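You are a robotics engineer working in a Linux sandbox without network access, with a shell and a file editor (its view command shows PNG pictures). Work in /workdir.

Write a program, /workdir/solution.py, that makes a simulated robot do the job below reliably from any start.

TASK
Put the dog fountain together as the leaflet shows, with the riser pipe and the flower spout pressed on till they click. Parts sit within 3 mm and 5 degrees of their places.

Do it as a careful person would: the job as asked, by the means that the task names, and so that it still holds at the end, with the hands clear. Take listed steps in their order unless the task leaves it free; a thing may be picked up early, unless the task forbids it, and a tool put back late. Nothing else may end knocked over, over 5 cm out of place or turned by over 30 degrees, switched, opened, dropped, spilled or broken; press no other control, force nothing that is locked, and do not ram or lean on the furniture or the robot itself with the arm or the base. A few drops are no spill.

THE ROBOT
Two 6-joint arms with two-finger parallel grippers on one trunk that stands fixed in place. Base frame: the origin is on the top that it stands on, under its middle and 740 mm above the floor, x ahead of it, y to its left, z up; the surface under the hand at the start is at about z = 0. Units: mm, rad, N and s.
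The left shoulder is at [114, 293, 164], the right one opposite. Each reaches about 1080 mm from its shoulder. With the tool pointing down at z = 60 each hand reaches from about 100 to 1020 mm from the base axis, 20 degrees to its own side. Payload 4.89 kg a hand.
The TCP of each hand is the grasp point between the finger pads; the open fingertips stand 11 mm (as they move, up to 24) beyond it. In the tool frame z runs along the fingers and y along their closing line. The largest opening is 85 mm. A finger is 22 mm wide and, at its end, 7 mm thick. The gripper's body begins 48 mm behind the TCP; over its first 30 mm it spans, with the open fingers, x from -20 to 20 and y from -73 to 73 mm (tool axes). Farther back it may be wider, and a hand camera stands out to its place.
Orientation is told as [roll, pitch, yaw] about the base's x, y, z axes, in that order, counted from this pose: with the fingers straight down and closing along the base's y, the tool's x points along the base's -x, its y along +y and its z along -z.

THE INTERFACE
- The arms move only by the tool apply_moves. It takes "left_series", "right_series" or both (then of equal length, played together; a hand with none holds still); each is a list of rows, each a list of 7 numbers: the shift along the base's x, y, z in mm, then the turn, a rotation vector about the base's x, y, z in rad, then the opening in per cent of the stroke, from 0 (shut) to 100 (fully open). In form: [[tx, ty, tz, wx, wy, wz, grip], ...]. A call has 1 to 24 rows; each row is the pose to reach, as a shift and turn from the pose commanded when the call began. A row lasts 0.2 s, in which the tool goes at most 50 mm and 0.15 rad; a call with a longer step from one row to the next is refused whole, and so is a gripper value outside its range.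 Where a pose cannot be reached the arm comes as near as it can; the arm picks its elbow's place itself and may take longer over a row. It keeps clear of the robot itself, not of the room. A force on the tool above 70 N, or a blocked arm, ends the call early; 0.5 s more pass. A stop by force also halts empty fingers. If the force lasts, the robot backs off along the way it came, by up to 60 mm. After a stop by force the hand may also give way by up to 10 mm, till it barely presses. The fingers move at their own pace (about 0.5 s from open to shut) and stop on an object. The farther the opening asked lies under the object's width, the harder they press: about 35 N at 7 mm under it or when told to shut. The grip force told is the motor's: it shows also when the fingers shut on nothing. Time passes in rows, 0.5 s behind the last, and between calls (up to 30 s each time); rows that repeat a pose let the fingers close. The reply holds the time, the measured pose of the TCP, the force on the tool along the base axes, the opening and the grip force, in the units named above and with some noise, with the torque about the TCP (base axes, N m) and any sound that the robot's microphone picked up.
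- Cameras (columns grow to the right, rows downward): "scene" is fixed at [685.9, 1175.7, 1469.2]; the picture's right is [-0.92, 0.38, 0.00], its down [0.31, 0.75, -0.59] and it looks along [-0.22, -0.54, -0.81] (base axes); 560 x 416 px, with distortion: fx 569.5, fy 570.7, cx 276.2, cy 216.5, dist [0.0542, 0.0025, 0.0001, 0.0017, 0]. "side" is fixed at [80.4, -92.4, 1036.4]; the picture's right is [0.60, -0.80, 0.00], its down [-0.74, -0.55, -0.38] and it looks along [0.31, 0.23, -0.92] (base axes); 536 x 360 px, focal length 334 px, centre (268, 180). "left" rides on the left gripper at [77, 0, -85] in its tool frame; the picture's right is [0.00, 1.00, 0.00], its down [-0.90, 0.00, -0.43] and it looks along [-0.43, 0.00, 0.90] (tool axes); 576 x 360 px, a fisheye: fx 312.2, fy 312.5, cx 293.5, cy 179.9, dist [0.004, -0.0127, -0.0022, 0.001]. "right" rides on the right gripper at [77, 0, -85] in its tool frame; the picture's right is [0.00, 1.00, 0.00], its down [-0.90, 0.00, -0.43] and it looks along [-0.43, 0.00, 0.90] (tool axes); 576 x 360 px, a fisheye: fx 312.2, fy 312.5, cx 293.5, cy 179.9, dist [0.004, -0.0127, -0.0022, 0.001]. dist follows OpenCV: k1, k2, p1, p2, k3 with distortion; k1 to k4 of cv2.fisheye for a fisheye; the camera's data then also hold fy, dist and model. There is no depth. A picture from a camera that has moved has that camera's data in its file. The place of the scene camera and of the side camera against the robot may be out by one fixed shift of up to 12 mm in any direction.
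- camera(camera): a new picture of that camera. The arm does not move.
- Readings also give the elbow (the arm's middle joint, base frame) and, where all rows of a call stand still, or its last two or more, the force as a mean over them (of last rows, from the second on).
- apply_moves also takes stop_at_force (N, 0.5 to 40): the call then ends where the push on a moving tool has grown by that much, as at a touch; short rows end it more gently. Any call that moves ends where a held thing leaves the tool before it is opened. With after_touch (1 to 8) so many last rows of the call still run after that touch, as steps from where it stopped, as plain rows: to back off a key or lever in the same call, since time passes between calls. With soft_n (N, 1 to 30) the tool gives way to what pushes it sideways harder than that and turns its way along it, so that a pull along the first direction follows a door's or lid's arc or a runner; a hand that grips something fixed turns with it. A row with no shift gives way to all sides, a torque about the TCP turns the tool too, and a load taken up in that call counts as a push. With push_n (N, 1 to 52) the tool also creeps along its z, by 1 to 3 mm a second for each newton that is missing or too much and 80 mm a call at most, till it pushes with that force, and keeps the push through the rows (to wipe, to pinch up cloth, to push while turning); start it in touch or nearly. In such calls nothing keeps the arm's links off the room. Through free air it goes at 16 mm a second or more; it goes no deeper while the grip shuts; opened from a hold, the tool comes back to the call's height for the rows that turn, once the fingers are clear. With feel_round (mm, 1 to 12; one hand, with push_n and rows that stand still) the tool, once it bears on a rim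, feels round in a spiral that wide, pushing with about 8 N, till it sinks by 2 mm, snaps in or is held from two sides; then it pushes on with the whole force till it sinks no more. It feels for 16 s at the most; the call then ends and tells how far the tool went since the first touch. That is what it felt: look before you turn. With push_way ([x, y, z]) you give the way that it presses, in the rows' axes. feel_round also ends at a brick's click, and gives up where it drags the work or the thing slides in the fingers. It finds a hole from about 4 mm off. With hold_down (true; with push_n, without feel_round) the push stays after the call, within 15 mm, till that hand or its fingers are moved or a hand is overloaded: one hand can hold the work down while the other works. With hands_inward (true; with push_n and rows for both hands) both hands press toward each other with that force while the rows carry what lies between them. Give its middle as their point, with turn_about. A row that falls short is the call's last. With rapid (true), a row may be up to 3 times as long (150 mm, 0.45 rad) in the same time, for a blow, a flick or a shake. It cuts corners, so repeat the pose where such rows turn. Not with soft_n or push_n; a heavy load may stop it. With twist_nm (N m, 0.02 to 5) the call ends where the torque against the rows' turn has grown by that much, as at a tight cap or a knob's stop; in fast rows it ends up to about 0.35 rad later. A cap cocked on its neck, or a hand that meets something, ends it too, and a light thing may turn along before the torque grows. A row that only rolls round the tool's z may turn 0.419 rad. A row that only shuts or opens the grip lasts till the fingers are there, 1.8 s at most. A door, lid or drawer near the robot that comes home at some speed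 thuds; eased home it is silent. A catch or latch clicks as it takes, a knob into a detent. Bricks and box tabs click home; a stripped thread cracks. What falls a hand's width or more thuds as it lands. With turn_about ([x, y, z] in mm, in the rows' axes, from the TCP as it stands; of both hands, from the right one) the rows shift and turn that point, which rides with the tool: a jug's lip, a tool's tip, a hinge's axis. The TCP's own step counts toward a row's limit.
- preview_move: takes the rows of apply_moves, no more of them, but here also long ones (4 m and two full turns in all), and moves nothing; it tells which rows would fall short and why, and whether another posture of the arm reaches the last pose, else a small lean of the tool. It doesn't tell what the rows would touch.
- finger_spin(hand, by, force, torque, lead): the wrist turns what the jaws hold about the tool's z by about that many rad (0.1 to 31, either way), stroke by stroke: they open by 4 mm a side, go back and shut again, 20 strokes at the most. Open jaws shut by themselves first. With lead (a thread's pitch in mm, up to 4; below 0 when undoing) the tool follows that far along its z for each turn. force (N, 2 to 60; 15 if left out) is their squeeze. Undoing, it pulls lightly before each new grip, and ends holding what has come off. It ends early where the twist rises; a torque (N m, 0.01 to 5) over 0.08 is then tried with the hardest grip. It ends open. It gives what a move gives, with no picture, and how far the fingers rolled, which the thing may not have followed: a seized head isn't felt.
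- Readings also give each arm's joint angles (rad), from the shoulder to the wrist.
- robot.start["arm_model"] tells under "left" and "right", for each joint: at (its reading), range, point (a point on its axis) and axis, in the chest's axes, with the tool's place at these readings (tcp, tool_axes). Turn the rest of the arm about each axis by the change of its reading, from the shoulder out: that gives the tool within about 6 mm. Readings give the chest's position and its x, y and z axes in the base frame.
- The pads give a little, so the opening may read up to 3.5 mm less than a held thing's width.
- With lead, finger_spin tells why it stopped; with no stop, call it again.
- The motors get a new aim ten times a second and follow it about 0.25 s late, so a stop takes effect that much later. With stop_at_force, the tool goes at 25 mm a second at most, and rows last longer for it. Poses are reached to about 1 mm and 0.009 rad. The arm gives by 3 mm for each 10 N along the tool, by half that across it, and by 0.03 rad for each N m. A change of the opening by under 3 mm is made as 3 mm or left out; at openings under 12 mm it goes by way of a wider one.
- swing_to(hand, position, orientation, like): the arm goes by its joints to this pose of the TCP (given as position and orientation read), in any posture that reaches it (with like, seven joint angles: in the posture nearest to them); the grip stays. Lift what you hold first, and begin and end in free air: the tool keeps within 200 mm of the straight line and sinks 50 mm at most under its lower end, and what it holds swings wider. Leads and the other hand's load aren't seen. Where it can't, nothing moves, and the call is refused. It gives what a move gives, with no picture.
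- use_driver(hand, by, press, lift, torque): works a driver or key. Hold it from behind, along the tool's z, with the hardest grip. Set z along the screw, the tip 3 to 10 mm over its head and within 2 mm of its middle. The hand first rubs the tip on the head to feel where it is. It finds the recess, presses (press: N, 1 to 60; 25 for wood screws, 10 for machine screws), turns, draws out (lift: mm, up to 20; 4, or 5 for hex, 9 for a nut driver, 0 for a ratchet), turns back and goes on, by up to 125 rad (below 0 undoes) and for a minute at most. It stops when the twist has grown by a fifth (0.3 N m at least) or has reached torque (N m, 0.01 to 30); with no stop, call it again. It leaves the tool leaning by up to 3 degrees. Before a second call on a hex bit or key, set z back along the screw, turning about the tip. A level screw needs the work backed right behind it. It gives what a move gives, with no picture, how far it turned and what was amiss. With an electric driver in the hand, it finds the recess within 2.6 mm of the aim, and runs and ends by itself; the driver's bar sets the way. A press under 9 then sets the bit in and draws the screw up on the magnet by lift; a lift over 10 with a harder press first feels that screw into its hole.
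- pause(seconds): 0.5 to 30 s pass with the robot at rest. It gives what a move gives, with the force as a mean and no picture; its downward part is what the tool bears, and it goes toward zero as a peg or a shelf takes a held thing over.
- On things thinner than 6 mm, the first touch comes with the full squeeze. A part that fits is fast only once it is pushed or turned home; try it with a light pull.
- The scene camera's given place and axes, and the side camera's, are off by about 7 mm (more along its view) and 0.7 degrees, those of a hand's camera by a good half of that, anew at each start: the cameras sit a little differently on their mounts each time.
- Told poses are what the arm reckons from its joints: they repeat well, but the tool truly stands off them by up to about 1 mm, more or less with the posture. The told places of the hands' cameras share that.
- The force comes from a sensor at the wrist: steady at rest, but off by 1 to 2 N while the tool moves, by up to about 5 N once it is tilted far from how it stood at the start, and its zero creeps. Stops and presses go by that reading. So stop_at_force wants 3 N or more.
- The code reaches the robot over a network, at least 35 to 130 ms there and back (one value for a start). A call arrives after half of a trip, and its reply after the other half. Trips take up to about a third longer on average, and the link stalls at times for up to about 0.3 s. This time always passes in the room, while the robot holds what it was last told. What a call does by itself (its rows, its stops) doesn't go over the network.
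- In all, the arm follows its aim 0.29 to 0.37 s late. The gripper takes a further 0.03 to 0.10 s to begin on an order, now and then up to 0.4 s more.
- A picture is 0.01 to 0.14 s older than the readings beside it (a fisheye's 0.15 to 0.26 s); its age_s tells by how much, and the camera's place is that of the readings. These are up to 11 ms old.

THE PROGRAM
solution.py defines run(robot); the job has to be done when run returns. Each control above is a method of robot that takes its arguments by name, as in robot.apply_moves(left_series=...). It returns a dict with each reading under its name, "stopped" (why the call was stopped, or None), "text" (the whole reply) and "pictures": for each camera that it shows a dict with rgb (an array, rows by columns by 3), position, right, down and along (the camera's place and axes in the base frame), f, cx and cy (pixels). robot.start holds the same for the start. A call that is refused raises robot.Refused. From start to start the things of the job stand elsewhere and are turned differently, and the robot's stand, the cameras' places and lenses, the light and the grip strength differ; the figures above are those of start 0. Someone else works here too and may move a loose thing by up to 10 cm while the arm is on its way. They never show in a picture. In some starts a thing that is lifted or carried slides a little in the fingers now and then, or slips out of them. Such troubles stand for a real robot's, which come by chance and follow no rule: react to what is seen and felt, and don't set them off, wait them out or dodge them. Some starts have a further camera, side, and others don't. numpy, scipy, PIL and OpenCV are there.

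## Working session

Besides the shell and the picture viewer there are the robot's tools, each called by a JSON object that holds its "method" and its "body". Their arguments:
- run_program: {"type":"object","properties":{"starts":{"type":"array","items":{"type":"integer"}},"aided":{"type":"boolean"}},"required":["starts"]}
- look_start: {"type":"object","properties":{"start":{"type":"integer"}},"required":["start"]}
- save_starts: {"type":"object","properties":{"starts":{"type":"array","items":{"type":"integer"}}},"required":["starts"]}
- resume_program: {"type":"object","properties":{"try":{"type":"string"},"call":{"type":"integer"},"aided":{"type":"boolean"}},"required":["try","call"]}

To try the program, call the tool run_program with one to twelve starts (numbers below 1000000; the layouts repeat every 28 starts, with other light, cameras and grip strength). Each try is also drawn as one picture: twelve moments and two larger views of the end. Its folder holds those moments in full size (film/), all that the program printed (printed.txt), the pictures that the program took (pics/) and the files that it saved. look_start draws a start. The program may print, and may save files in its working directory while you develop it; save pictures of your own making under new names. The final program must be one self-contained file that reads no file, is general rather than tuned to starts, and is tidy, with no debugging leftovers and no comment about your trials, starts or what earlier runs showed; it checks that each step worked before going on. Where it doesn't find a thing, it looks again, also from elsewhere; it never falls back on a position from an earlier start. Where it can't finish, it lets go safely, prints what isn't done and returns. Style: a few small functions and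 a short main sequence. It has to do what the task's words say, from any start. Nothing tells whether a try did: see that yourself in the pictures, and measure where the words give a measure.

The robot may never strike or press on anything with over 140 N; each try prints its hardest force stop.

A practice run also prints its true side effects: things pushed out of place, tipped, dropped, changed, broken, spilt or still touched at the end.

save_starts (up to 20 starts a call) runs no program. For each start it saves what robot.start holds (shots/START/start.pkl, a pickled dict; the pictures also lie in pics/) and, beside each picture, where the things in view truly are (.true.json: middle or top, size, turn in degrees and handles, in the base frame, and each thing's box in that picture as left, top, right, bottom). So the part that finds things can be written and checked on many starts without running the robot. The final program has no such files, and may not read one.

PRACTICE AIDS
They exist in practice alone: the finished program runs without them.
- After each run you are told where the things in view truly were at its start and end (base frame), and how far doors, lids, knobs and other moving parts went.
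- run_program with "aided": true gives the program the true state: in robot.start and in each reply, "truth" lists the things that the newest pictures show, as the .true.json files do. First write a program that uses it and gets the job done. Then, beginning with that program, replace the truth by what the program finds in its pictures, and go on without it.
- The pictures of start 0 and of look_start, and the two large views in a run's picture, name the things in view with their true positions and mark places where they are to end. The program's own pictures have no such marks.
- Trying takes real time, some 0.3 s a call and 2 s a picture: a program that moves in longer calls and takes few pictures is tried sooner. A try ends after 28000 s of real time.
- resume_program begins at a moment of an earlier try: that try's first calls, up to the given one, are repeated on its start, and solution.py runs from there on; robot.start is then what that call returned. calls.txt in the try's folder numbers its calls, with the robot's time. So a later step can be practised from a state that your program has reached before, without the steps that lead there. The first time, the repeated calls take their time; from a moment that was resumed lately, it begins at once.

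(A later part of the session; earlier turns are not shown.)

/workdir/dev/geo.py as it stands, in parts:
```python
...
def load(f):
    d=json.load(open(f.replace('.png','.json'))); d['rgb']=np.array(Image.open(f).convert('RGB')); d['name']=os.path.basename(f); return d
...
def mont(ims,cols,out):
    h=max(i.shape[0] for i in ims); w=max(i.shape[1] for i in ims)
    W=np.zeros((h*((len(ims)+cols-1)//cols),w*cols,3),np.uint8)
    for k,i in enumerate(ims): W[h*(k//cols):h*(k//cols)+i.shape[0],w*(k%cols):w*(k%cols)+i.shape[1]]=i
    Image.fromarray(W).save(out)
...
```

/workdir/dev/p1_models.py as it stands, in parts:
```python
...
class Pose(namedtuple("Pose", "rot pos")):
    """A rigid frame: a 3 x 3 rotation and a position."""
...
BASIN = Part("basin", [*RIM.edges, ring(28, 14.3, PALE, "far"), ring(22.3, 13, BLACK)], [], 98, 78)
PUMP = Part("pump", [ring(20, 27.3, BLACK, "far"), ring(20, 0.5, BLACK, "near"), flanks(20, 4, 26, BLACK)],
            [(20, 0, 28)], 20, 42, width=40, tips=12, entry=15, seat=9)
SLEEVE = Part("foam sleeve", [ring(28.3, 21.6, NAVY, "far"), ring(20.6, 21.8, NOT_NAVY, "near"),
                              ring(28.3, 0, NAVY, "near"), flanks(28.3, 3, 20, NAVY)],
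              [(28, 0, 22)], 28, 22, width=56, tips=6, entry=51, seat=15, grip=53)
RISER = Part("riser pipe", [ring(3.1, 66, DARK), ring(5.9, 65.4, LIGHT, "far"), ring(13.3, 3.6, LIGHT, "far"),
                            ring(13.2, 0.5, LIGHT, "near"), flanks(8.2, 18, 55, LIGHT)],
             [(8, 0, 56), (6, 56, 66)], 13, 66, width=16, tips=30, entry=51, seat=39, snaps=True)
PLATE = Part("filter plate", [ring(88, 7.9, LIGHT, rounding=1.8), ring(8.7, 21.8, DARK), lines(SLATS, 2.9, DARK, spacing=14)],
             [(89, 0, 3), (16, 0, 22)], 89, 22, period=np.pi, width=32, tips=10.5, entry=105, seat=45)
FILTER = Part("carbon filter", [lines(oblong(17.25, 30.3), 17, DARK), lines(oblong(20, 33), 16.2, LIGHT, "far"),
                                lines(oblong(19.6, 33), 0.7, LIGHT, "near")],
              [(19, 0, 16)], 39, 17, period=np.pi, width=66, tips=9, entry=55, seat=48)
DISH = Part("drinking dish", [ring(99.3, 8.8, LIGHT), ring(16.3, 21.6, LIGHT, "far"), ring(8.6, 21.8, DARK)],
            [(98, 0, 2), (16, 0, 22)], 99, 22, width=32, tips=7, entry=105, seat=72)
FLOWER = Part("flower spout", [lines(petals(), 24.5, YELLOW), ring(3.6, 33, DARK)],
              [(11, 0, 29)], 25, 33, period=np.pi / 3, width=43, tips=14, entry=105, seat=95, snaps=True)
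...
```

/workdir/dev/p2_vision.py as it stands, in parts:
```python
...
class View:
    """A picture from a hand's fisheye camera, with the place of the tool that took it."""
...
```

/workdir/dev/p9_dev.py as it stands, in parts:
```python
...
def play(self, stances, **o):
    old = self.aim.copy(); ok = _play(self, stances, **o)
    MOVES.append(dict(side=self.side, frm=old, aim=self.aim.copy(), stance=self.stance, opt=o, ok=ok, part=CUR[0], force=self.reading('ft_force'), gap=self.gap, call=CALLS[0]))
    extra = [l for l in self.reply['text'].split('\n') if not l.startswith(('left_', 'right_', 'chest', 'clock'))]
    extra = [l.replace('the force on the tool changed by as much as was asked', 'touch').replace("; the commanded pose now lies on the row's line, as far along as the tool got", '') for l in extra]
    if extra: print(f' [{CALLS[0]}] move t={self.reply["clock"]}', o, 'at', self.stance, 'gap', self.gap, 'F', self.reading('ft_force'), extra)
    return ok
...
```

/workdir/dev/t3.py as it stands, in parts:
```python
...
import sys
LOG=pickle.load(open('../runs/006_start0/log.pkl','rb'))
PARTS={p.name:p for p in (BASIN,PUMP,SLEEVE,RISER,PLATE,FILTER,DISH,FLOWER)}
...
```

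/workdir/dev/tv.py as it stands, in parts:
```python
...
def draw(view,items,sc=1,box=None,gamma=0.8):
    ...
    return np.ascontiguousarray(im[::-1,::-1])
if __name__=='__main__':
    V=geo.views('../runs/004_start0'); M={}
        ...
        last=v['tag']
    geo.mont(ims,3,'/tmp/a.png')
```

{"method": "run_program", "body": {"starts": [0], "aided": true}}

```text
start 0: the program ran to its end; ended at 194 s after 117 calls; force stops 0; side effects: df tray is still touched; picture: runs/008_start0/film.png
truly, at the start (base frame, mm): fountain basin middle [298.0, 142.0, 39.0], turned -91.0 degrees; cordless pump middle [284.0, 578.0, 21.0], turned -66.0 degrees; foam sleeve middle [403.0, 575.0, 11.0], turned -102.0 degrees; filter plate middle [295.0, 385.0, 11.0], turned -70.0 degrees; carbon filter middle [481.0, 182.0, 9.0], turned 8.0 degrees; carbon filter middle [452.0, -31.0, 9.0], turned 23.0 degrees; drinking dish middle [298.0, -91.0, 11.0], turned -90.0 degrees; riser pipe middle [375.0, -235.0, 33.0], turned 145.0 degrees; flower spout middle [477.0, -250.0, 17.0], turned -145.0 degrees; leaflet middle [639.0, 125.0, 133.0], turned -93.0 degrees; clay flowerpot middle [665.0, 730.0, 44.0], turned 180.0 degrees; clay flowerpot middle [675.0, -410.0, 44.0], turned 180.0 degrees
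truly, at the end (base frame, mm): fountain basin middle [298.0, 142.0, 39.0], turned -91.0 degrees; cordless pump middle [298.0, 143.0, 30.0], turned -99.0 degrees; foam sleeve middle [298.0, 143.0, 26.0], turned -105.0 degrees; filter plate middle [168.0, 143.0, 176.0], turned -90.0 degrees; carbon filter middle [481.0, 182.0, 9.0], turned 8.0 degrees; carbon filter middle [452.0, -31.0, 9.0], turned 23.0 degrees; drinking dish middle [298.0, -91.0, 11.0], turned -90.0 degrees; riser pipe middle [298.0, 143.0, 72.0], turned 146.0 degrees; flower spout middle [477.0, -250.0, 17.0], turned -145.0 degrees; clay flowerpot middle [675.0, -410.0, 44.0], turned 180.0 degrees
 of: [1.396, -4.538]"]
 [106] look 38 pick_up left t=180.9 at [294.8  382.6   99.8   -1.22   0.12] gap 84.8 [([295.0, 385.0, 11.0], -70.0, 0, [0.0, 22.0])]
      search 38 filter plate [([295.3, 384.4], 1.917, 0.99), ([281.8, 379.6], 1.917, 0.45)] 0.2s
 [107] move t=182.6 {} at [295.1  382.5   79.7   -1.22   0.12] gap 40.5 F [-0.1 -0.4  0.2] ["left joints allow a turn about the tool's z of: [1.396, -4.538]"]
 [108] move t=186.1 {'stop_at_force': 6.0} at [295.7  383.2   34.8   -1.22   0.12] gap 40.5 F [ 0.1 -0.6  0.8] ["left joints allow a turn about the tool's z of: [1.396, -4.538]"]
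 [109] look 39 pick_up left t=186.1 at [295.7  383.2   34.8   -1.22   0.12] gap 40.5 [([295.0, 385.0, 11.0], -70.0, 0, [0.0, 22.0])]
      fit filter plate [295.51 384.4    0.  ] yaw 1.917 tilt 0.000 q 0.88 in hand [-2.94  0.3  34.7 ] 0.119
 [110] move t=187.8 {} at [295.7  383.1   34.9   -1.22   0.12] gap 32.0 F [-0.1 -1.1  2.4] ["left joints allow a turn about the tool's z of: [1.396, -4.538]"]
 [111] look 40 pick_up left t=187.8 at [295.7  383.1   34.9   -1.22   0.12] gap 32.0 [([295.0, 385.0, 11.0], -70.0, 0, [0.0, 22.0])]
      fit filter plate [295.52 384.33   0.  ] yaw 1.917 tilt 0.000 q 0.85 in hand [-2.93  0.32 34.8 ] 0.119
 [112] move t=191.3 {} at [168.2  140.7  160.    -1.57   0.12] gap 32.0 F [-0.1  0.2 -1.3] ["left joints allow a turn about the tool's z of: [2.269, -3.665]"]
 [113] look 41 find_seat left t=191.3 at [168.2  140.7  160.    -1.57   0.12] gap 32.0 [([168.0, 143.0, 136.0], -90.0, 0, [125.0, 147.0])]
      search 41 basin [] 0.0s
      search 41 basin [([364.8, 228.5], -0.0, 0.19)] 0.1s
 [114] look 42 find_seat left t=191.3 at [168.2  140.7  160.    -1.57   0.12] gap 32.0 [([168.0, 143.0, 136.0], -90.0, 0, [125.0, 147.0])]
      search 42 basin [] 0.0s
      search 42 basin [([364.2, 229.0], -0.0, 0.23)] 0.1s
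 [115] move t=193.1 {} at [168.   141.2  199.7   -1.57   0.12] gap 32.0 F [ 0.2 -0.5 -1.4] ["left joints allow a turn about the tool's z of: [2.269, -3.665]"]
 [116] look 43 find_seat left t=193.1 at [168.   141.2  199.7   -1.57   0.12] gap 32.0 [([168.0, 143.0, 176.0], -90.0, 0, [165.0, 187.0])]
      search 43 basin [] 0.0s
      search 43 basin [([424.7, 135.7], -0.0, 0.16)] 0.1s
 [117] look 44 find_seat left t=193.1 at [168.   141.2  199.7   -1.57   0.12] gap 32.0 [([168.0, 143.0, 176.0], -90.0, 0, [165.0, 187.0])]
      search 44 basin [] 0.0s
      search 44 basin [([398.1, 251.7], -0.0, 0.24)] 0.1s
Not finished: the fountain was not found.
```

```bash
cd /workdir/dev; sed -i "s/if not l.startswith(('left_', 'right_', 'chest', 'clock'))\]/if not l.startswith(('left_', 'right_', 'chest', 'clock')) and 'joints allow' not in l]/" p9_dev.py
grep -v "joints allow" ../runs/008_start0/printed.txt | cut -c1-230 | head -150; grep -E "snap|touch" ../runs/008_start0/printed.txt | cut -c1-200
cat > lv.py <<'EOF'
"""load logs; usage: lv.py run idx..."""
from tv import *
import sys,glob
PARTS={p.name:p for p in (BASIN,PUMP,SLEEVE,RISER,PLATE,FILTER,DISH,FLOWER)}
def loadlog(run):
    d=glob.glob(f'/workdir/runs/{int(run):03d}_*')[0]; L=pickle.load(open(d+'/log.pkl','rb'))
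    for e in L['views']: e['run']=d
    return L
def V(e):
    pic=dict(e['pic']); pic['rgb']=cv2.imdecode(np.frombuffer(pic['rgb'],np.uint8),1)
    return View(pic,Pose(*e['tool']),e['gap'],e['mount'])
def label(im,t):
    cv2.putText(im,t,(4,16),0,.5,(255,255,0),1,cv2.LINE_AA); return im
if __name__=='__main__':
    L=loadlog(sys.argv[1])['views']; ims=[]
    for i in sys.argv[2:]:
        e=L[int(i)]; ims.append(label(draw(V(e),[(PARTS[n],Pose(*p)) for n,p,q in e['items'] if q>0.4][-8:]),f"{i} {e['tag']} {e['part']}"))
    geo.mont(ims,min(3,len(ims)),'/tmp/a.png')
EOF
python lv.py 8 0 1 5 8 9 41 43 25 31
```

```text
 [3] look 0 calibrate right t=6.7 at [ 369.8  -459.8   319.7     0.      0.45] gap 85.2 
 [5] look 1 calibrate right t=9.4 at [ 369.4  -169.8   320.5     0.      0.45] gap 85.2 
      search 1 basin [([294.3, 145.8], -0.0, 0.75)] 0.3s
 [7] look 2 calibrate right t=12.8 at [293.9 146.1 175.1   0.    0. ] gap 85.2 
 [9] look 3 calibrate right t=16.1 at [294.6 176.  174.9  -1.3  -0. ] gap 85.2 
 [11] look 4 calibrate right t=19.6 at [344.5  76.1 190.1   0.    0.4] gap 85.2 
 [13] look 5 calibrate right t=21.5 at [314.6 146.2 105.5   0.    0. ] gap 85.2 
 [15] look 6 calibrate right t=23.4 at [294.4 216.2 174.9   0.    0. ] gap 85.2 
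 [17] look 7 calibrate right t=26.7 at [294.6 115.9 174.9   1.3   0. ] gap 85.2 
   mount [-8.22  3.02 -2.68 -5.68  4.26  2.09] [299.39 142.04   0.  ] [0.83, 0.98, 0.94, 0.96, 0.9, 0.98, 0.99] [([298.0, 142.0, 39.0], -91.0, 0, [0.0, 78.0])]
 [19] look 8 calibrate left t=2.9 at [369.9  460.3  319.9    0.     0.45] gap 85.2 
 [21] look 9 calibrate left t=33.8 at [369.3  170.1  319.7    0.     0.45] gap 85.2 
      search 9 basin [([301.6, 145.2], -0.0, 0.57)] 0.4s
 [23] look 10 calibrate left t=36.3 at [301.4 145.4 175.6  -0.    0. ] gap 85.2 
 [25] look 11 calibrate left t=39.6 at [301.6 175.8 174.9  -1.3   0. ] gap 85.2 
 [27] look 12 calibrate left t=43.0 at [351.6   75.6  189.7    0.     0.41] gap 85.2 
 [29] look 13 calibrate left t=45.0 at [320.8 145.7 105.2   0.    0. ] gap 85.2 
 [31] look 14 calibrate left t=46.9 at [301.  215.5 174.8   0.    0. ] gap 85.2 
 [33] look 15 calibrate left t=50.1 at [301.5 116.1 174.7   1.3  -0. ] gap 85.2 
   mount [-2.45 -3.48  8.02 -0.18 -4.53  4.89] [298.05 141.71   0.  ] [0.98, 0.98, 0.94, 0.97, 0.95, 0.92, 0.93] [([298.0, 142.0, 39.0], -91.0, 0, [0.0, 78.0])]
      search 0 pump [([342.2, 58.8], -0.0, 0.66), ([333.1, 60.5], -0.0, 0.55), ([39.3, -30.7], -0.0, 0.53)] 0.2s
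      search 0 foam sleeve [([320.7, 71.4], -0.0, 0.56), ([336.0, 77.6], -0.0, 0.55)] 0.2s
      search 0 riser pipe [([376.2, -234.8], -0.0, 0.83), ([103.9, -387.1], -0.0, 0.48)] 0.3s
      search 0 filter plate [([289.6, -95.8], 0.525, 0.25)] 3.8s
      search 0 carbon filter [([311.7, 37.6], 1.646, 0.44), ([400.0, -238.6], 1.106, 0.4)] 3.1s
      search 0 drinking dish [([299.0, -93.0], -0.0, 0.85), ([109.0, 106.6], -0.0, 0.52)] 0.2s
      search 0 flower spout [([235.6, -70.8], 0.148, 0.35)] 1.4s
      search 1 pump [([57.0, 331.3], -0.0, 0.52), ([223.0, 147.4], -0.0, 0.45), ([576.0, 28.6], -0.0, 0.44)] 0.4s
      search 1 foam sleeve [([65.7, 414.7], -0.0, 0.43), ([107.0, 379.3], -0.0, 0.4)] 0.3s
      search 1 riser pipe [([376.2, -236.1], -0.0, 0.64), ([270.6, 333.2], -0.0, 0.46), ([481.3, -241.2], -0.0, 0.43)] 0.4s
      search 1 filter plate [([296.8, 172.4], 2.081, 0.39)] 5.6s
      search 1 carbon filter [([454.4, -30.0], 0.383, 0.75), ([305.7, 340.4], 1.482, 0.44)] 4.9s
      search 1 drinking dish [([299.4, -91.9], -0.0, 1.0)] 0.3s
      search 1 flower spout [([479.2, -250.9], 0.616, 1.0)] 2.3s
      search 8 pump [([284.1, 577.9], -0.0, 1.0), ([402.0, 572.4], -0.0, 0.67), ([297.5, 149.8], -0.0, 0.62)] 0.4s
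      search 8 foam sleeve [([403.3, 574.5], -0.0, 0.81)] 0.4s
      search 8 riser pipe [([98.0, 453.0], -0.0, 0.76), ([285.1, 464.4], -0.0, 0.48), ([433.7, -17.7], -0.0, 0.48)] 0.5s
      search 8 filter plate [([294.7, 384.0], 1.917, 1.0), ([294.0, 110.7], 1.085, 0.41)] 6.4s
      search 8 carbon filter [([449.9, -33.9], 0.392, 0.76), ([279.0, 437.8], 1.913, 0.7), ([48.4, 151.1], 2.633, 0.59)] 5.6s
      search 8 drinking dish [([296.3, -92.1], -0.0, 0.71), ([449.5, -47.6], -0.0, 0.41)] 0.4s
      search 8 flower spout [([237.5, 129.7], 0.129, 0.41)] 2.6s
      search 9 pump [([285.0, 579.0], -0.0, 0.98), ([119.7, -363.7], -0.0, 0.61), ([402.7, 568.0], -0.0, 0.56)] 0.5s
      search 9 foam sleeve [([404.3, 576.5], -0.0, 0.98)] 0.5s
      search 9 riser pipe [([374.1, -236.3], -0.0, 0.9), ([471.3, 203.7], -0.0, 0.63), ([322.5, 322.9], -0.0, 0.54)] 0.6s
      search 9 filter plate [([295.9, 385.0], 1.918, 1.0)] 8.2s
      search 9 carbon filter [([481.4, 181.0], 0.139, 0.89), ([479.6, 193.2], 0.136, 0.6), ([303.3, 331.1], 1.904, 0.57)] 6.9s
      search 9 drinking dish [([297.4, -91.8], -0.0, 1.0)] 0.4s
      search 9 flower spout [([476.0, -251.1], 0.594, 0.95), ([475.9, -237.6], 0.184, 0.55)] 3.2s
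===== pump
 [36] look 16 pick_up left t=84.2 at [283.4  577.8   99.7    0.61   0.  ] gap 85.2 [([284.0, 578.0, 21.0], -66.0, 0, [0.0, 42.0])]
      search 16 pump [([285.0, 575.9], -0.0, 0.39)] 0.0s
      search 16 pump [([285.0, 575.9], -0.0, 0.39)] 0.3s
 [38] look 17 last_seen left t=87.4 at [370.1  460.   320.5   -0.     0.45] gap 85.2 [([284.0, 578.0, 21.0], -66.0, 0, [0.0, 42.0])]
      search 17 pump [([284.4, 577.6], -0.0, 1.0), ([402.1, 572.0], -0.0, 0.65), ([298.2, 149.3], -0.0, 0.65)] 0.4s
 [41] look 18 pick_up left t=90.8 at [284.4  577.8  100.     0.61  -0.  ] gap 85.2 [([284.0, 578.0, 21.0], -66.0, 0, [0.0, 42.0])]
      search 18 pump [([284.4, 577.0], -0.0, 0.76), ([280.5, 586.9], -0.0, 0.44)] 0.0s
 [44] look 19 pick_up left t=95.9 at [284.4  577.6   34.6    0.61  -0.  ] gap 54.5 [([284.0, 578.0, 21.0], -66.0, 0, [0.0, 42.0])]
      fit pump [284.73 577.29   0.  ] yaw -0.000 tilt 0.000 q 0.73 in hand [-0.03 -0.44 34.6 ] -0.002
 [46] look 20 pick_up left t=97.6 at [284.4  577.5   34.8    0.61  -0.  ] gap 39.5 [([284.0, 578.0, 21.0], -66.0, 0, [0.0, 42.0])]
      fit pump [284.77 577.16   0.  ] yaw -0.000 tilt 0.000 q 0.79 in hand [-0.   -0.49 34.8 ] -0.003
 [48] look 21 find_seat left t=101.7 at [297.6  142.4  160.1    0.01  -0.01] gap 39.5 [([298.0, 143.0, 141.0], -99.0, 0, [120.0, 162.0])]
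      search 21 basin [([298.0, 141.5], -0.0, 1.0)] 0.0s
 [50] look 22 put_in left t=103.6 at [297.6  142.6   60.     0.01  -0.01] gap 39.5 [([298.0, 143.0, 41.0], -99.0, 0, [20.0, 63.0])]
      fit pump [297.71 142.1   26.48] yaw -0.608 tilt 0.004 q 0.23 in hand [ 0.06 -0.54 33.52] -0.001
      fit pump [298.41 141.87  20.7 ] yaw -0.607 tilt 0.064 q 0.64 in hand [-0.61 -0.77 39.3 ] 0.059
   stopped over the seat by 1.53 off [ 0.39 -0.37]
 [56] look 23 put_in left t=111.9 at [299.3  142.4  114.5    0.     0.06] gap 85.2 [([299.0, 142.0, 30.0], -99.0, 0, [9.0, 51.0])]
      fit pump [296.34 141.52  10.95] yaw 1.571 tilt 0.057 q 0.68 in hand [ -3.35  -0.97 103.54] 0.004
   check [-1.65  0.02  1.95] 0.057 0.68
===== foam sleeve
 [59] look 24 pick_up left t=116.2 at [403.6 575.   90.5   0.   -0. ] gap 85.2 [([403.0, 617.0, 11.0], -102.0, 0, [0.0, 22.0])]
      search 24 foam sleeve [([403.3, 596.3], -0.0, 0.18)] 0.0s
      search 24 foam sleeve [([403.1, 599.5], -0.0, 0.98)] 0.3s
 [62] look 25 pick_up left t=118.1 at [402.9 600.1  90.1   0.   -0. ] gap 85.2 [([403.0, 633.0, 11.0], -101.0, 0, [0.0, 22.0])]
      search 25 foam sleeve [([416.1, 615.8], -0.0, 0.08)] 0.0s
      search 25 foam sleeve [([403.3, 632.5], -0.0, 0.97)] 0.3s
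 [65] look 26 pick_up left t=120.9 at [403.1 632.8  90.6   0.   -0. ] gap 85.2 [([403.0, 633.0, 11.0], -101.0, 0, [0.0, 22.0])]
      search 26 foam sleeve [([403.3, 632.6], -0.0, 0.98)] 0.0s
 [68] look 27 pick_up left t=126.0 at [403.5 632.7  25.8   0.   -0. ] gap 70.5 [([403.0, 633.0, 11.0], -101.0, 0, [0.0, 22.0])]
      fit foam sleeve [403.07 632.41   0.  ] yaw -0.000 tilt 0.000 q 0.98 in hand [ 0.48 -0.37 25.8 ] -0.002
 [70] look 28 pick_up left t=127.7 at [403.5 632.7  25.9   0.   -0. ] gap 53.5 [([403.0, 633.0, 11.0], -102.0, 0, [0.0, 22.0])]
      fit foam sleeve [403.19 631.8    0.  ] yaw -0.000 tilt 0.000 q 0.87 in hand [ 0.37 -0.97 25.9 ] -0.002
 [72] look 29 find_seat left t=132.1 at [298.3 142.9 150.8   0.    0. ] gap 53.5 [([298.0, 143.0, 135.0], -102.0, 0, [124.0, 147.0])]
      search 29 basin [([297.7, 141.6], -0.0, 0.98), ([297.7, 141.6], -0.0, 0.96)] 0.0s
 [74] look 30 put_in left t=133.8 at [298.2 143.2  87.2   0.    0. ] gap 53.5 [([298.0, 143.0, 72.0], -102.0, 0, [61.0, 83.0])]
      fit foam sleeve [298.03 142.29  60.44] yaw 0.000 tilt 0.007 q 0.85 in hand [ 0.15 -0.91 26.76] -0.005
      fit foam sleeve [298.82 142.48  59.73] yaw -0.000 tilt 0.004 q 0.81 in hand [-0.65 -0.72 27.47] 0.004
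   stopped over the seat by -3.56 off [-0.11  0.84]
 [80] look 31 put_in left t=143.5 at [297.6  143.   102.9    0.    -0.01] gap 84.8 [([298.0, 143.0, 26.0], -105.0, 0, [15.0, 37.0])]
      fit foam sleeve [298.76 142.76  13.94] yaw 1.571 tilt 0.004 q 1.00 in hand [-0.71  0.03 88.97] -0.007
   check [ 1.06  1.21 -1.06] 0.004 1.0
===== riser pipe
 [84] look 32 pick_up right t=149.9 at [ 375.6 -233.7  119.4    0.     0. ] gap 85.2 [([375.0, -235.0, 33.0], 145.0, 0, [0.0, 66.0])]
      search 32 riser pipe [([375.5, -234.6], -0.0, 0.84)] 0.0s
 [87] look 33 pick_up right t=155.0 at [ 375.3 -233.9   54.5    0.     0. ] gap 29.5 [([375.0, -235.0, 33.0], 145.0, 0, [0.0, 66.0])]
      fit riser pipe [ 375.64 -234.59    0.  ] yaw -0.000 tilt 0.000 q 0.77 in hand [-0.55 -0.58 54.5 ] 0.004
 [89] look 34 pick_up right t=156.7 at [ 375.2 -233.9   54.5    0.     0. ] gap 15.5 [([375.0, -234.0, 33.0], 146.0, 0, [0.0, 66.0])]
      fit riser pipe [ 375.63 -233.73    0.  ] yaw -0.000 tilt 0.000 q 0.75 in hand [-0.65  0.27 54.5 ] 0.004
 [91] look 35 find_seat right t=160.6 at [296.6 141.4 179.7   0.    0. ] gap 15.5 [([296.0, 142.0, 158.0], 146.0, 0, [125.0, 191.0])]
      search 35 basin [([299.1, 142.4], -0.0, 0.99)] 0.0s
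 [93] look 36 put_in right t=162.3 at [298.2 143.  115.8   0.    0. ] gap 15.5 [([298.0, 143.0, 94.0], 146.0, 0, [61.0, 127.0])]
      fit riser pipe [298.52 142.88  60.86] yaw -0.000 tilt 0.003 q 0.85 in hand [-0.54 -0.01 54.93] 0.002
      fit riser pipe [298.07 142.81  61.88] yaw 0.000 tilt 0.005 q 0.85 in hand [-0.08 -0.08 53.92] 0.009
   stopped over the seat by 0.97 off [-0.5   0.86]
 [100] look 37 put_in right t=172.4 at [298.3 143.3 159.4   0.    0. ] gap 84.8 [([298.0, 143.0, 72.0], 146.0, 0, [39.0, 105.0])]
      fit riser pipe [298.89 143.14  39.06] yaw 1.571 tilt 0.007 q 0.89 in hand [ -1.07   0.08 120.34] 0.011
   check [-0.26  0.71  0.06] 0.007 0.89
===== filter plate
 [106] look 38 pick_up left t=180.9 at [294.8  382.6   99.8   -1.22   0.12] gap 84.8 [([295.0, 385.0, 11.0], -70.0, 0, [0.0, 22.0])]
      search 38 filter plate [([295.3, 384.4], 1.917, 0.99), ([281.8, 379.6], 1.917, 0.45)] 0.2s
 [109] look 39 pick_up left t=186.1 at [295.7  383.2   34.8   -1.22   0.12] gap 40.5 [([295.0, 385.0, 11.0], -70.0, 0, [0.0, 22.0])]
      fit filter plate [295.51 384.4    0.  ] yaw 1.917 tilt 0.000 q 0.88 in hand [-2.94  0.3  34.7 ] 0.119
 [111] look 40 pick_up left t=187.8 at [295.7  383.1   34.9   -1.22   0.12] gap 32.0 [([295.0, 385.0, 11.0], -70.0, 0, [0.0, 22.0])]
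      fit filter plate [295.52 384.33   0.  ] yaw 1.917 tilt 0.000 q 0.85 in hand [-2.93  0.32 34.8 ] 0.119
 [113] look 41 find_seat left t=191.3 at [168.2  140.7  160.    -1.57   0.12] gap 32.0 [([168.0, 143.0, 136.0], -90.0, 0, [125.0, 147.0])]
      search 41 basin [] 0.0s
      search 41 basin [([364.8, 228.5], -0.0, 0.19)] 0.1s
 [114] look 42 find_seat left t=191.3 at [168.2  140.7  160.    -1.57   0.12] gap 32.0 [([168.0, 143.0, 136.0], -90.0, 0, [125.0, 147.0])]
      search 42 basin [] 0.0s
      search 42 basin [([364.2, 229.0], -0.0, 0.23)] 0.1s
 [116] look 43 find_seat left t=193.1 at [168.   141.2  199.7   -1.57   0.12] gap 32.0 [([168.0, 143.0, 176.0], -90.0, 0, [165.0, 187.0])]
      search 43 basin [] 0.0s
      search 43 basin [([424.7, 135.7], -0.0, 0.16)] 0.1s
 [117] look 44 find_seat left t=193.1 at [168.   141.2  199.7   -1.57   0.12] gap 32.0 [([168.0, 143.0, 176.0], -90.0, 0, [165.0, 187.0])]
      search 44 basin [] 0.0s
      search 44 basin [([398.1, 251.7], -0.0, 0.24)] 0.1s
Not finished: the fountain was not found.
 [52] move t=106.9 {'stop_at_force': 6.0} at [300.1  141.9   49.8    0.     0.06] gap 39.5 F [ 0.7 -0.1  0.9] ["left joints allow a turn about the tool's z of: [3.491, -2.443]", 'stopped in row 5 (lef
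 [95] move t=166.0 {'stop_at_force': 6.0} at [298.2 143.3  94.9   0.    0. ] gap 15.5 F [-0.6  0.   1.1] ["right joints allow a turn about the tool's z of: [2.094, -4.014]", 'stopped in row 8 (right h
 [96] move t=167.5 {'stop_at_force': 15} at [298.3 143.2  93.8   0.    0. ] gap 15.5 F [-0.8 -0.4 -0.2] ["right joints allow a turn about the tool's z of: [2.094, -4.014]", 'heard: snap', 'stopped in 
```

View /tmp/a.png

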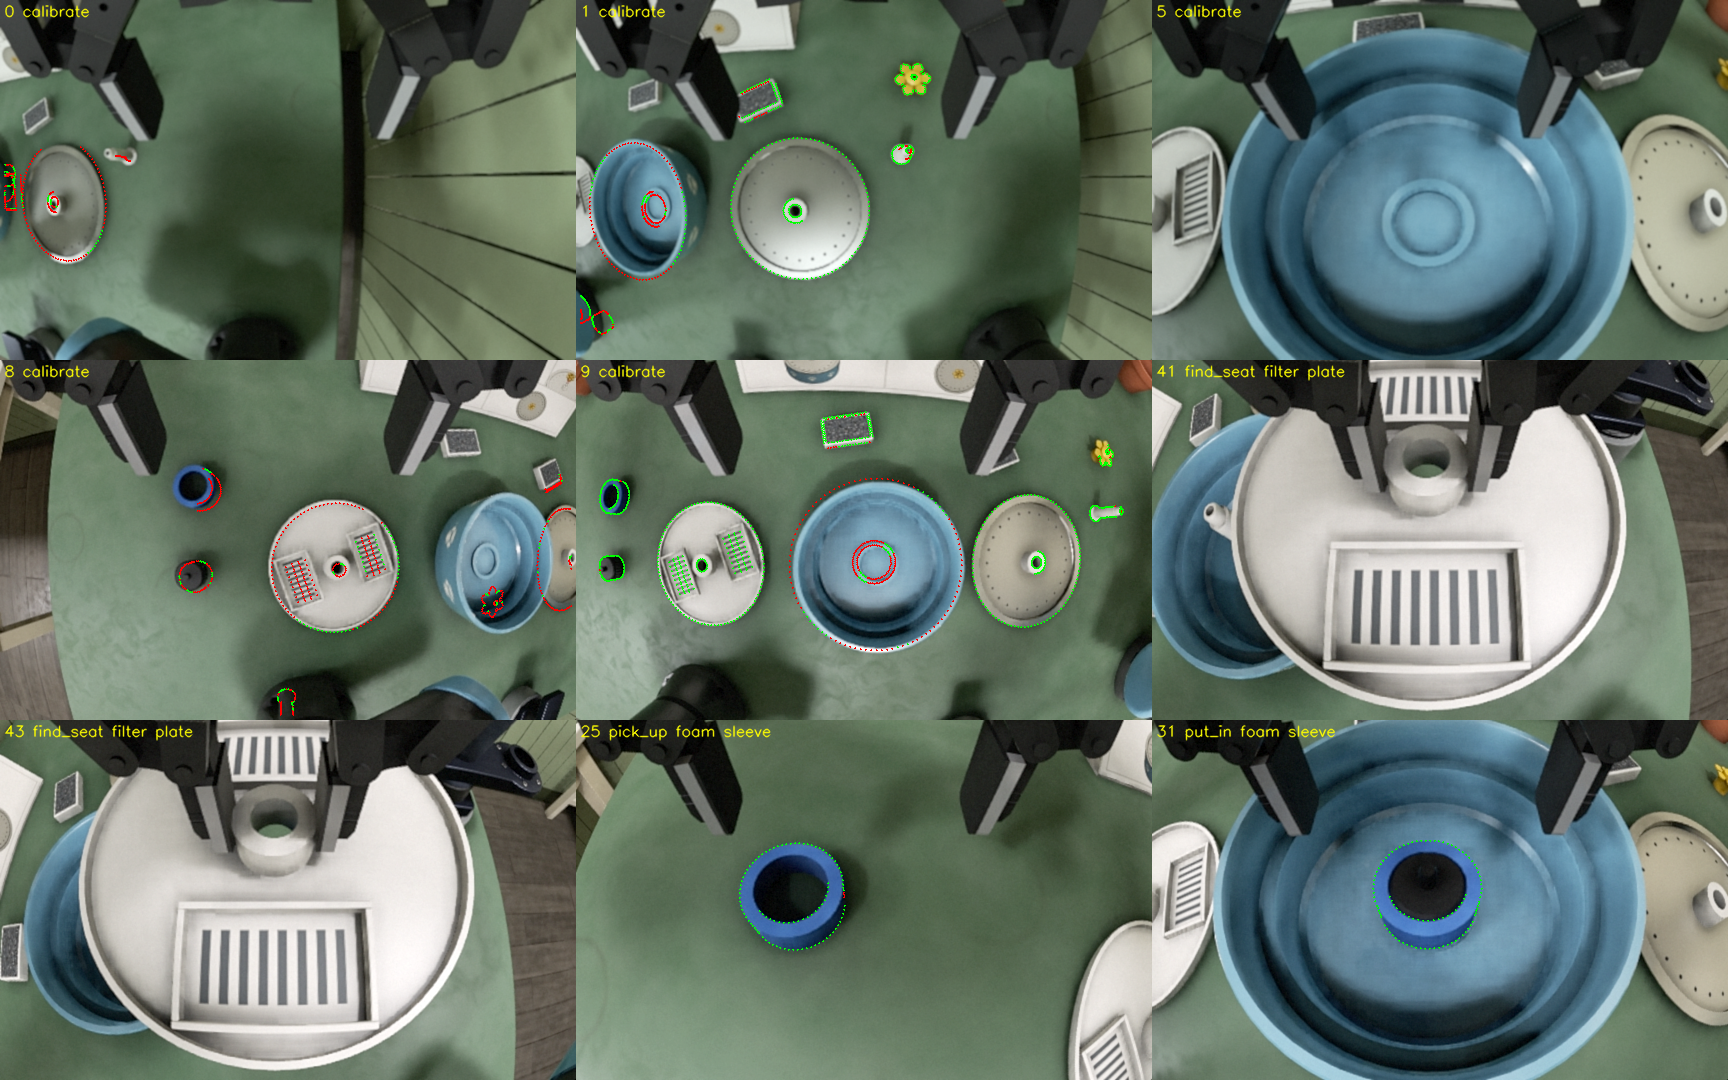

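```bash
cd /workdir/dev; cat > z.py <<'EOF'
from lv import *
# z.py run:idx:half ...
ims=[]
for a in sys.argv[1:]:
    r,i,h=a.split(':'); e=loadlog(r)['views'][int(i)]; v=V(e); n,p,q=e['items'][-1]; p=Pose(*p); h=int(h)
    ims.append(label(draw(v,[(PARTS[n],p)],220/h,(p([0,0,PARTS[n].height/2]),h),0.55),f'{r}:{i} {q:.2f}'))
geo.mont(ims,4,'/tmp/a.png')
EOF
python z.py 8:16:50 8:18:50 8:19:80 8:20:80 8:22:80 8:23:50 8:32:60 8:33:95 8:34:95 8:36:95 8:37:60 8:30:100
python - <<'EOF'
import pickle,numpy as np
np.set_printoptions(suppress=True,precision=2,linewidth=200)
for m in pickle.load(open('/workdir/runs/008_start0/log.pkl','rb'))['moves']:
    print(m['call'],m['side'][0],'move',(m['aim']-m['frm'])[:3].round(1),'err',(m['stance']-m['aim'])*[1,1,1,1e3,1e3],m['opt'],m['ok'])
EOF
```

```text
1 l move [-249.4  -52.7   44.3] err [-0.1   0.3  -0.1   1.13  2.  ] {} True
2 r move [-187.3 -393.7   54.1] err [-0.2   0.2  -0.3   1.26  0.  ] {} True
4 r move [  0. 290.   0.] err [-0.6   0.2   0.5   2.13  0.  ] {} True
6 r move [ -75.7  315.8 -145. ] err [-0.41  0.32  0.1   4.    0.  ] {} True
8 r move [ 0. 30.  0.] err [ 0.29  0.22 -0.1   2.   -1.  ] {} True
10 r move [  50. -100.   15.] err [0.19 0.32 0.1  0.44 0.  ] {} True
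12 r move [-30.  70. -85.] err [0.29 0.42 0.5  3.   2.  ] {} True
14 r move [-20.  70.  70.] err [ 0.09  0.42 -0.1   3.    3.  ] {} True
16 r move [   0. -100.    0.] err [ 0.29  0.12 -0.1  -0.01  3.  ] {} True
18 r move [  75.7 -575.8  145. ] err [-0.3   0.3   0.1  -0.87  0.  ] {} True
20 l move [   0. -290.    0.] err [-0.7   0.1  -0.3   0.25  2.  ] {} True
22 l move [ -68.4  -24.8 -145. ] err [-0.16  0.21  0.6  -2.    0.  ] {} True
24 l move [ 0. 30.  0.] err [ 0.04  0.61 -0.1   0.99  3.  ] {} True
26 l move [  50. -100.   15.] err [ 0.04  0.41 -0.3   3.    5.  ] {} True
28 l move [-30.  70. -85.] err [-0.76  0.51  0.2   4.    2.  ] {} True
30 l move [-20.  70.  70.] err [-0.56  0.31 -0.2   4.    2.  ] {} True
32 l move [   0. -100.    0.] err [-0.06  0.91 -0.3  -1.01 -2.  ] {} True
35 l move [-17.4 462.7 -75.7] err [-0.71 -0.13  0.4   0.14  2.  ] {} True
37 l move [  85.9 -117.9  220.7] err [ 0.1   0.    0.5  -0.86 -3.  ] {} True
40 l move [ -85.6  117.6 -220.7] err [ 0.05  0.16  0.7   0.5  -2.  ] {} True
42 l move [  0.1  -0.6 -20. ] err [-0.33  0.11 -0.1   0.5  -2.  ] {} True
43 l move [  0.   0. -45.] err [-0.03  0.61  0.3   0.5  -2.  ] {'stop_at_force': 6.0} True
45 l move [0. 0. 0.] err [-0.03  0.51  0.5   0.5  -3.  ] {} True
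47 l move [  13.5 -434.8  125.5] err [-0.34  0.2   0.3   5.   -2.  ] {} True
49 l move [  -0.1   -0.2 -100. ] err [-0.28  0.61  0.2   5.   -2.  ] {} True
51 l move [1.8 0.3 0.5] err [-0.21  0.03  0.23  4.87  3.61] {} True
52 l move [  0.    0.  -10.5] err [ 0.39 -0.37  0.01  4.94  1.61] {'stop_at_force': 6.0} False
53 l move [0. 0. 0.] err [ 0.29 -0.37 -0.09  4.94  1.61] {} True
54 l move [ 0.  0. 65.] err [-0.51  0.13 -0.19  4.94  1.61] {} True
55 l move [0. 0. 0.] err [-0.41  0.13 -0.29  4.94  1.61] {} True
58 l move [103.6 432.3 -24.3] err [ 0.25  0.46 -0.    2.01 -2.  ] {} True
61 l move [-0.2 25.   0. ] err [-0.22  0.56 -0.4   2.   -2.  ] {} True
64 l move [ 0.2 33.   0. ] err [-0.2   0.25  0.1   2.01 -2.  ] {} True
66 l move [ -0.   0. -20.] err [-0.06  0.31 -0.5   2.   -2.  ] {} True
67 l move [  0.   0. -45.] err [ 0.24  0.11  0.3   2.01 -2.  ] {'stop_at_force': 6.0} True
69 l move [0. 0. 0.] err [ 0.24  0.11  0.4   2.01 -2.  ] {} True
71 l move [-105.  -490.1  125.4] err [-0.    0.43 -0.1   3.    2.  ] {} True
73 l move [ -0.3   0.1 -64. ] err [0.18 0.68 0.3  2.   3.  ] {} True
75 l move [-0.3 -0.1 -3.1] err [ 0.39  0.84  0.54  0.97 -1.79] {} True
76 l move [  0.    0.  -45.5] err [-0.11  0.84 -0.06  1.99  0.21] {'stop_at_force': 6.0} True
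77 l move [0. 0. 0.] err [-0.11  0.84 -0.06  1.99  0.21] {} True
78 l move [ 0.  0. 65.] err [-0.11  0.54 -0.36  2.99  0.21] {} True
79 l move [0. 0. 0.] err [-0.11  0.54 -0.36  1.99  0.21] {} True
81 l move [ 72.3 317.5 216.7] err [-0.4  0.5 -0.2 -0.  -1. ] {} True
83 r move [   6.2  225.2 -200.8] err [-0.56  1.07  0.22  2.01  4.  ] {} True
85 r move [ -0.7   0.2 -20. ] err [-0.29  0.16  0.52  2.01  4.  ] {} True
86 r move [  0.   0. -45.] err [-0.19  0.66  0.32  2.01  4.  ] {'stop_at_force': 6.0} True
88 r move [0. 0. 0.] err [-0.29  0.66  0.32  2.01  4.  ] {} True
90 r move [-78.2 375.8 125.3] err [-0.67  0.12  0.2   2.01  0.  ] {} True
92 r move [  1.4   0.9 -64. ] err [-0.51  0.85  0.3   2.01  0.  ] {} True
94 r move [-0.   0.3 -3.6] err [-0.4   0.36 -0.03  2.01  2.47] {} True
95 r move [  0.   0. -17.] err [-0.5   0.86  0.01  2.01  2.47] {'stop_at_force': 6.0} False
96 r move [ 0.   0.  -1.1] err [-0.4   0.76 -0.    2.01  2.47] {'stop_at_force': 15} False
97 r move [0. 0. 0.] err [-0.3   0.96  1.    2.01  2.47] {} True
98 r move [ 0.  0. 65.] err [-0.4   0.76  0.7   2.    0.47] {} True
99 r move [0. 0. 0.] err [-0.4   0.86  0.6   2.01  2.47] {} True
101 r move [  71.3 -602.4  161.2] err [-0.4  0.4  0.3 -0.   2. ] {} True
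105 l move [ -74.6  -77.9 -220.1] err [-0.62  0.49 -0.07  2.13 -1.  ] {} True
107 l move [  0.6   0.4 -20. ] err [-0.93  0.03 -0.17  1.52 -1.  ] {} True
108 l move [  0.   0. -45.] err [-0.33  0.73 -0.07  1.52 -1.  ] {'stop_at_force': 6.0} True
110 l move [0. 0. 0.] err [-0.33  0.63  0.03  1.52 -1.  ] {} True
112 l move [-127.2 -241.6  125. ] err [-0.63 -0.21  0.1   1.74 -0.  ] {} True
115 l move [ 0.  0. 40.] err [-0.83  0.29 -0.2   1.74 -0.  ] {} True
```

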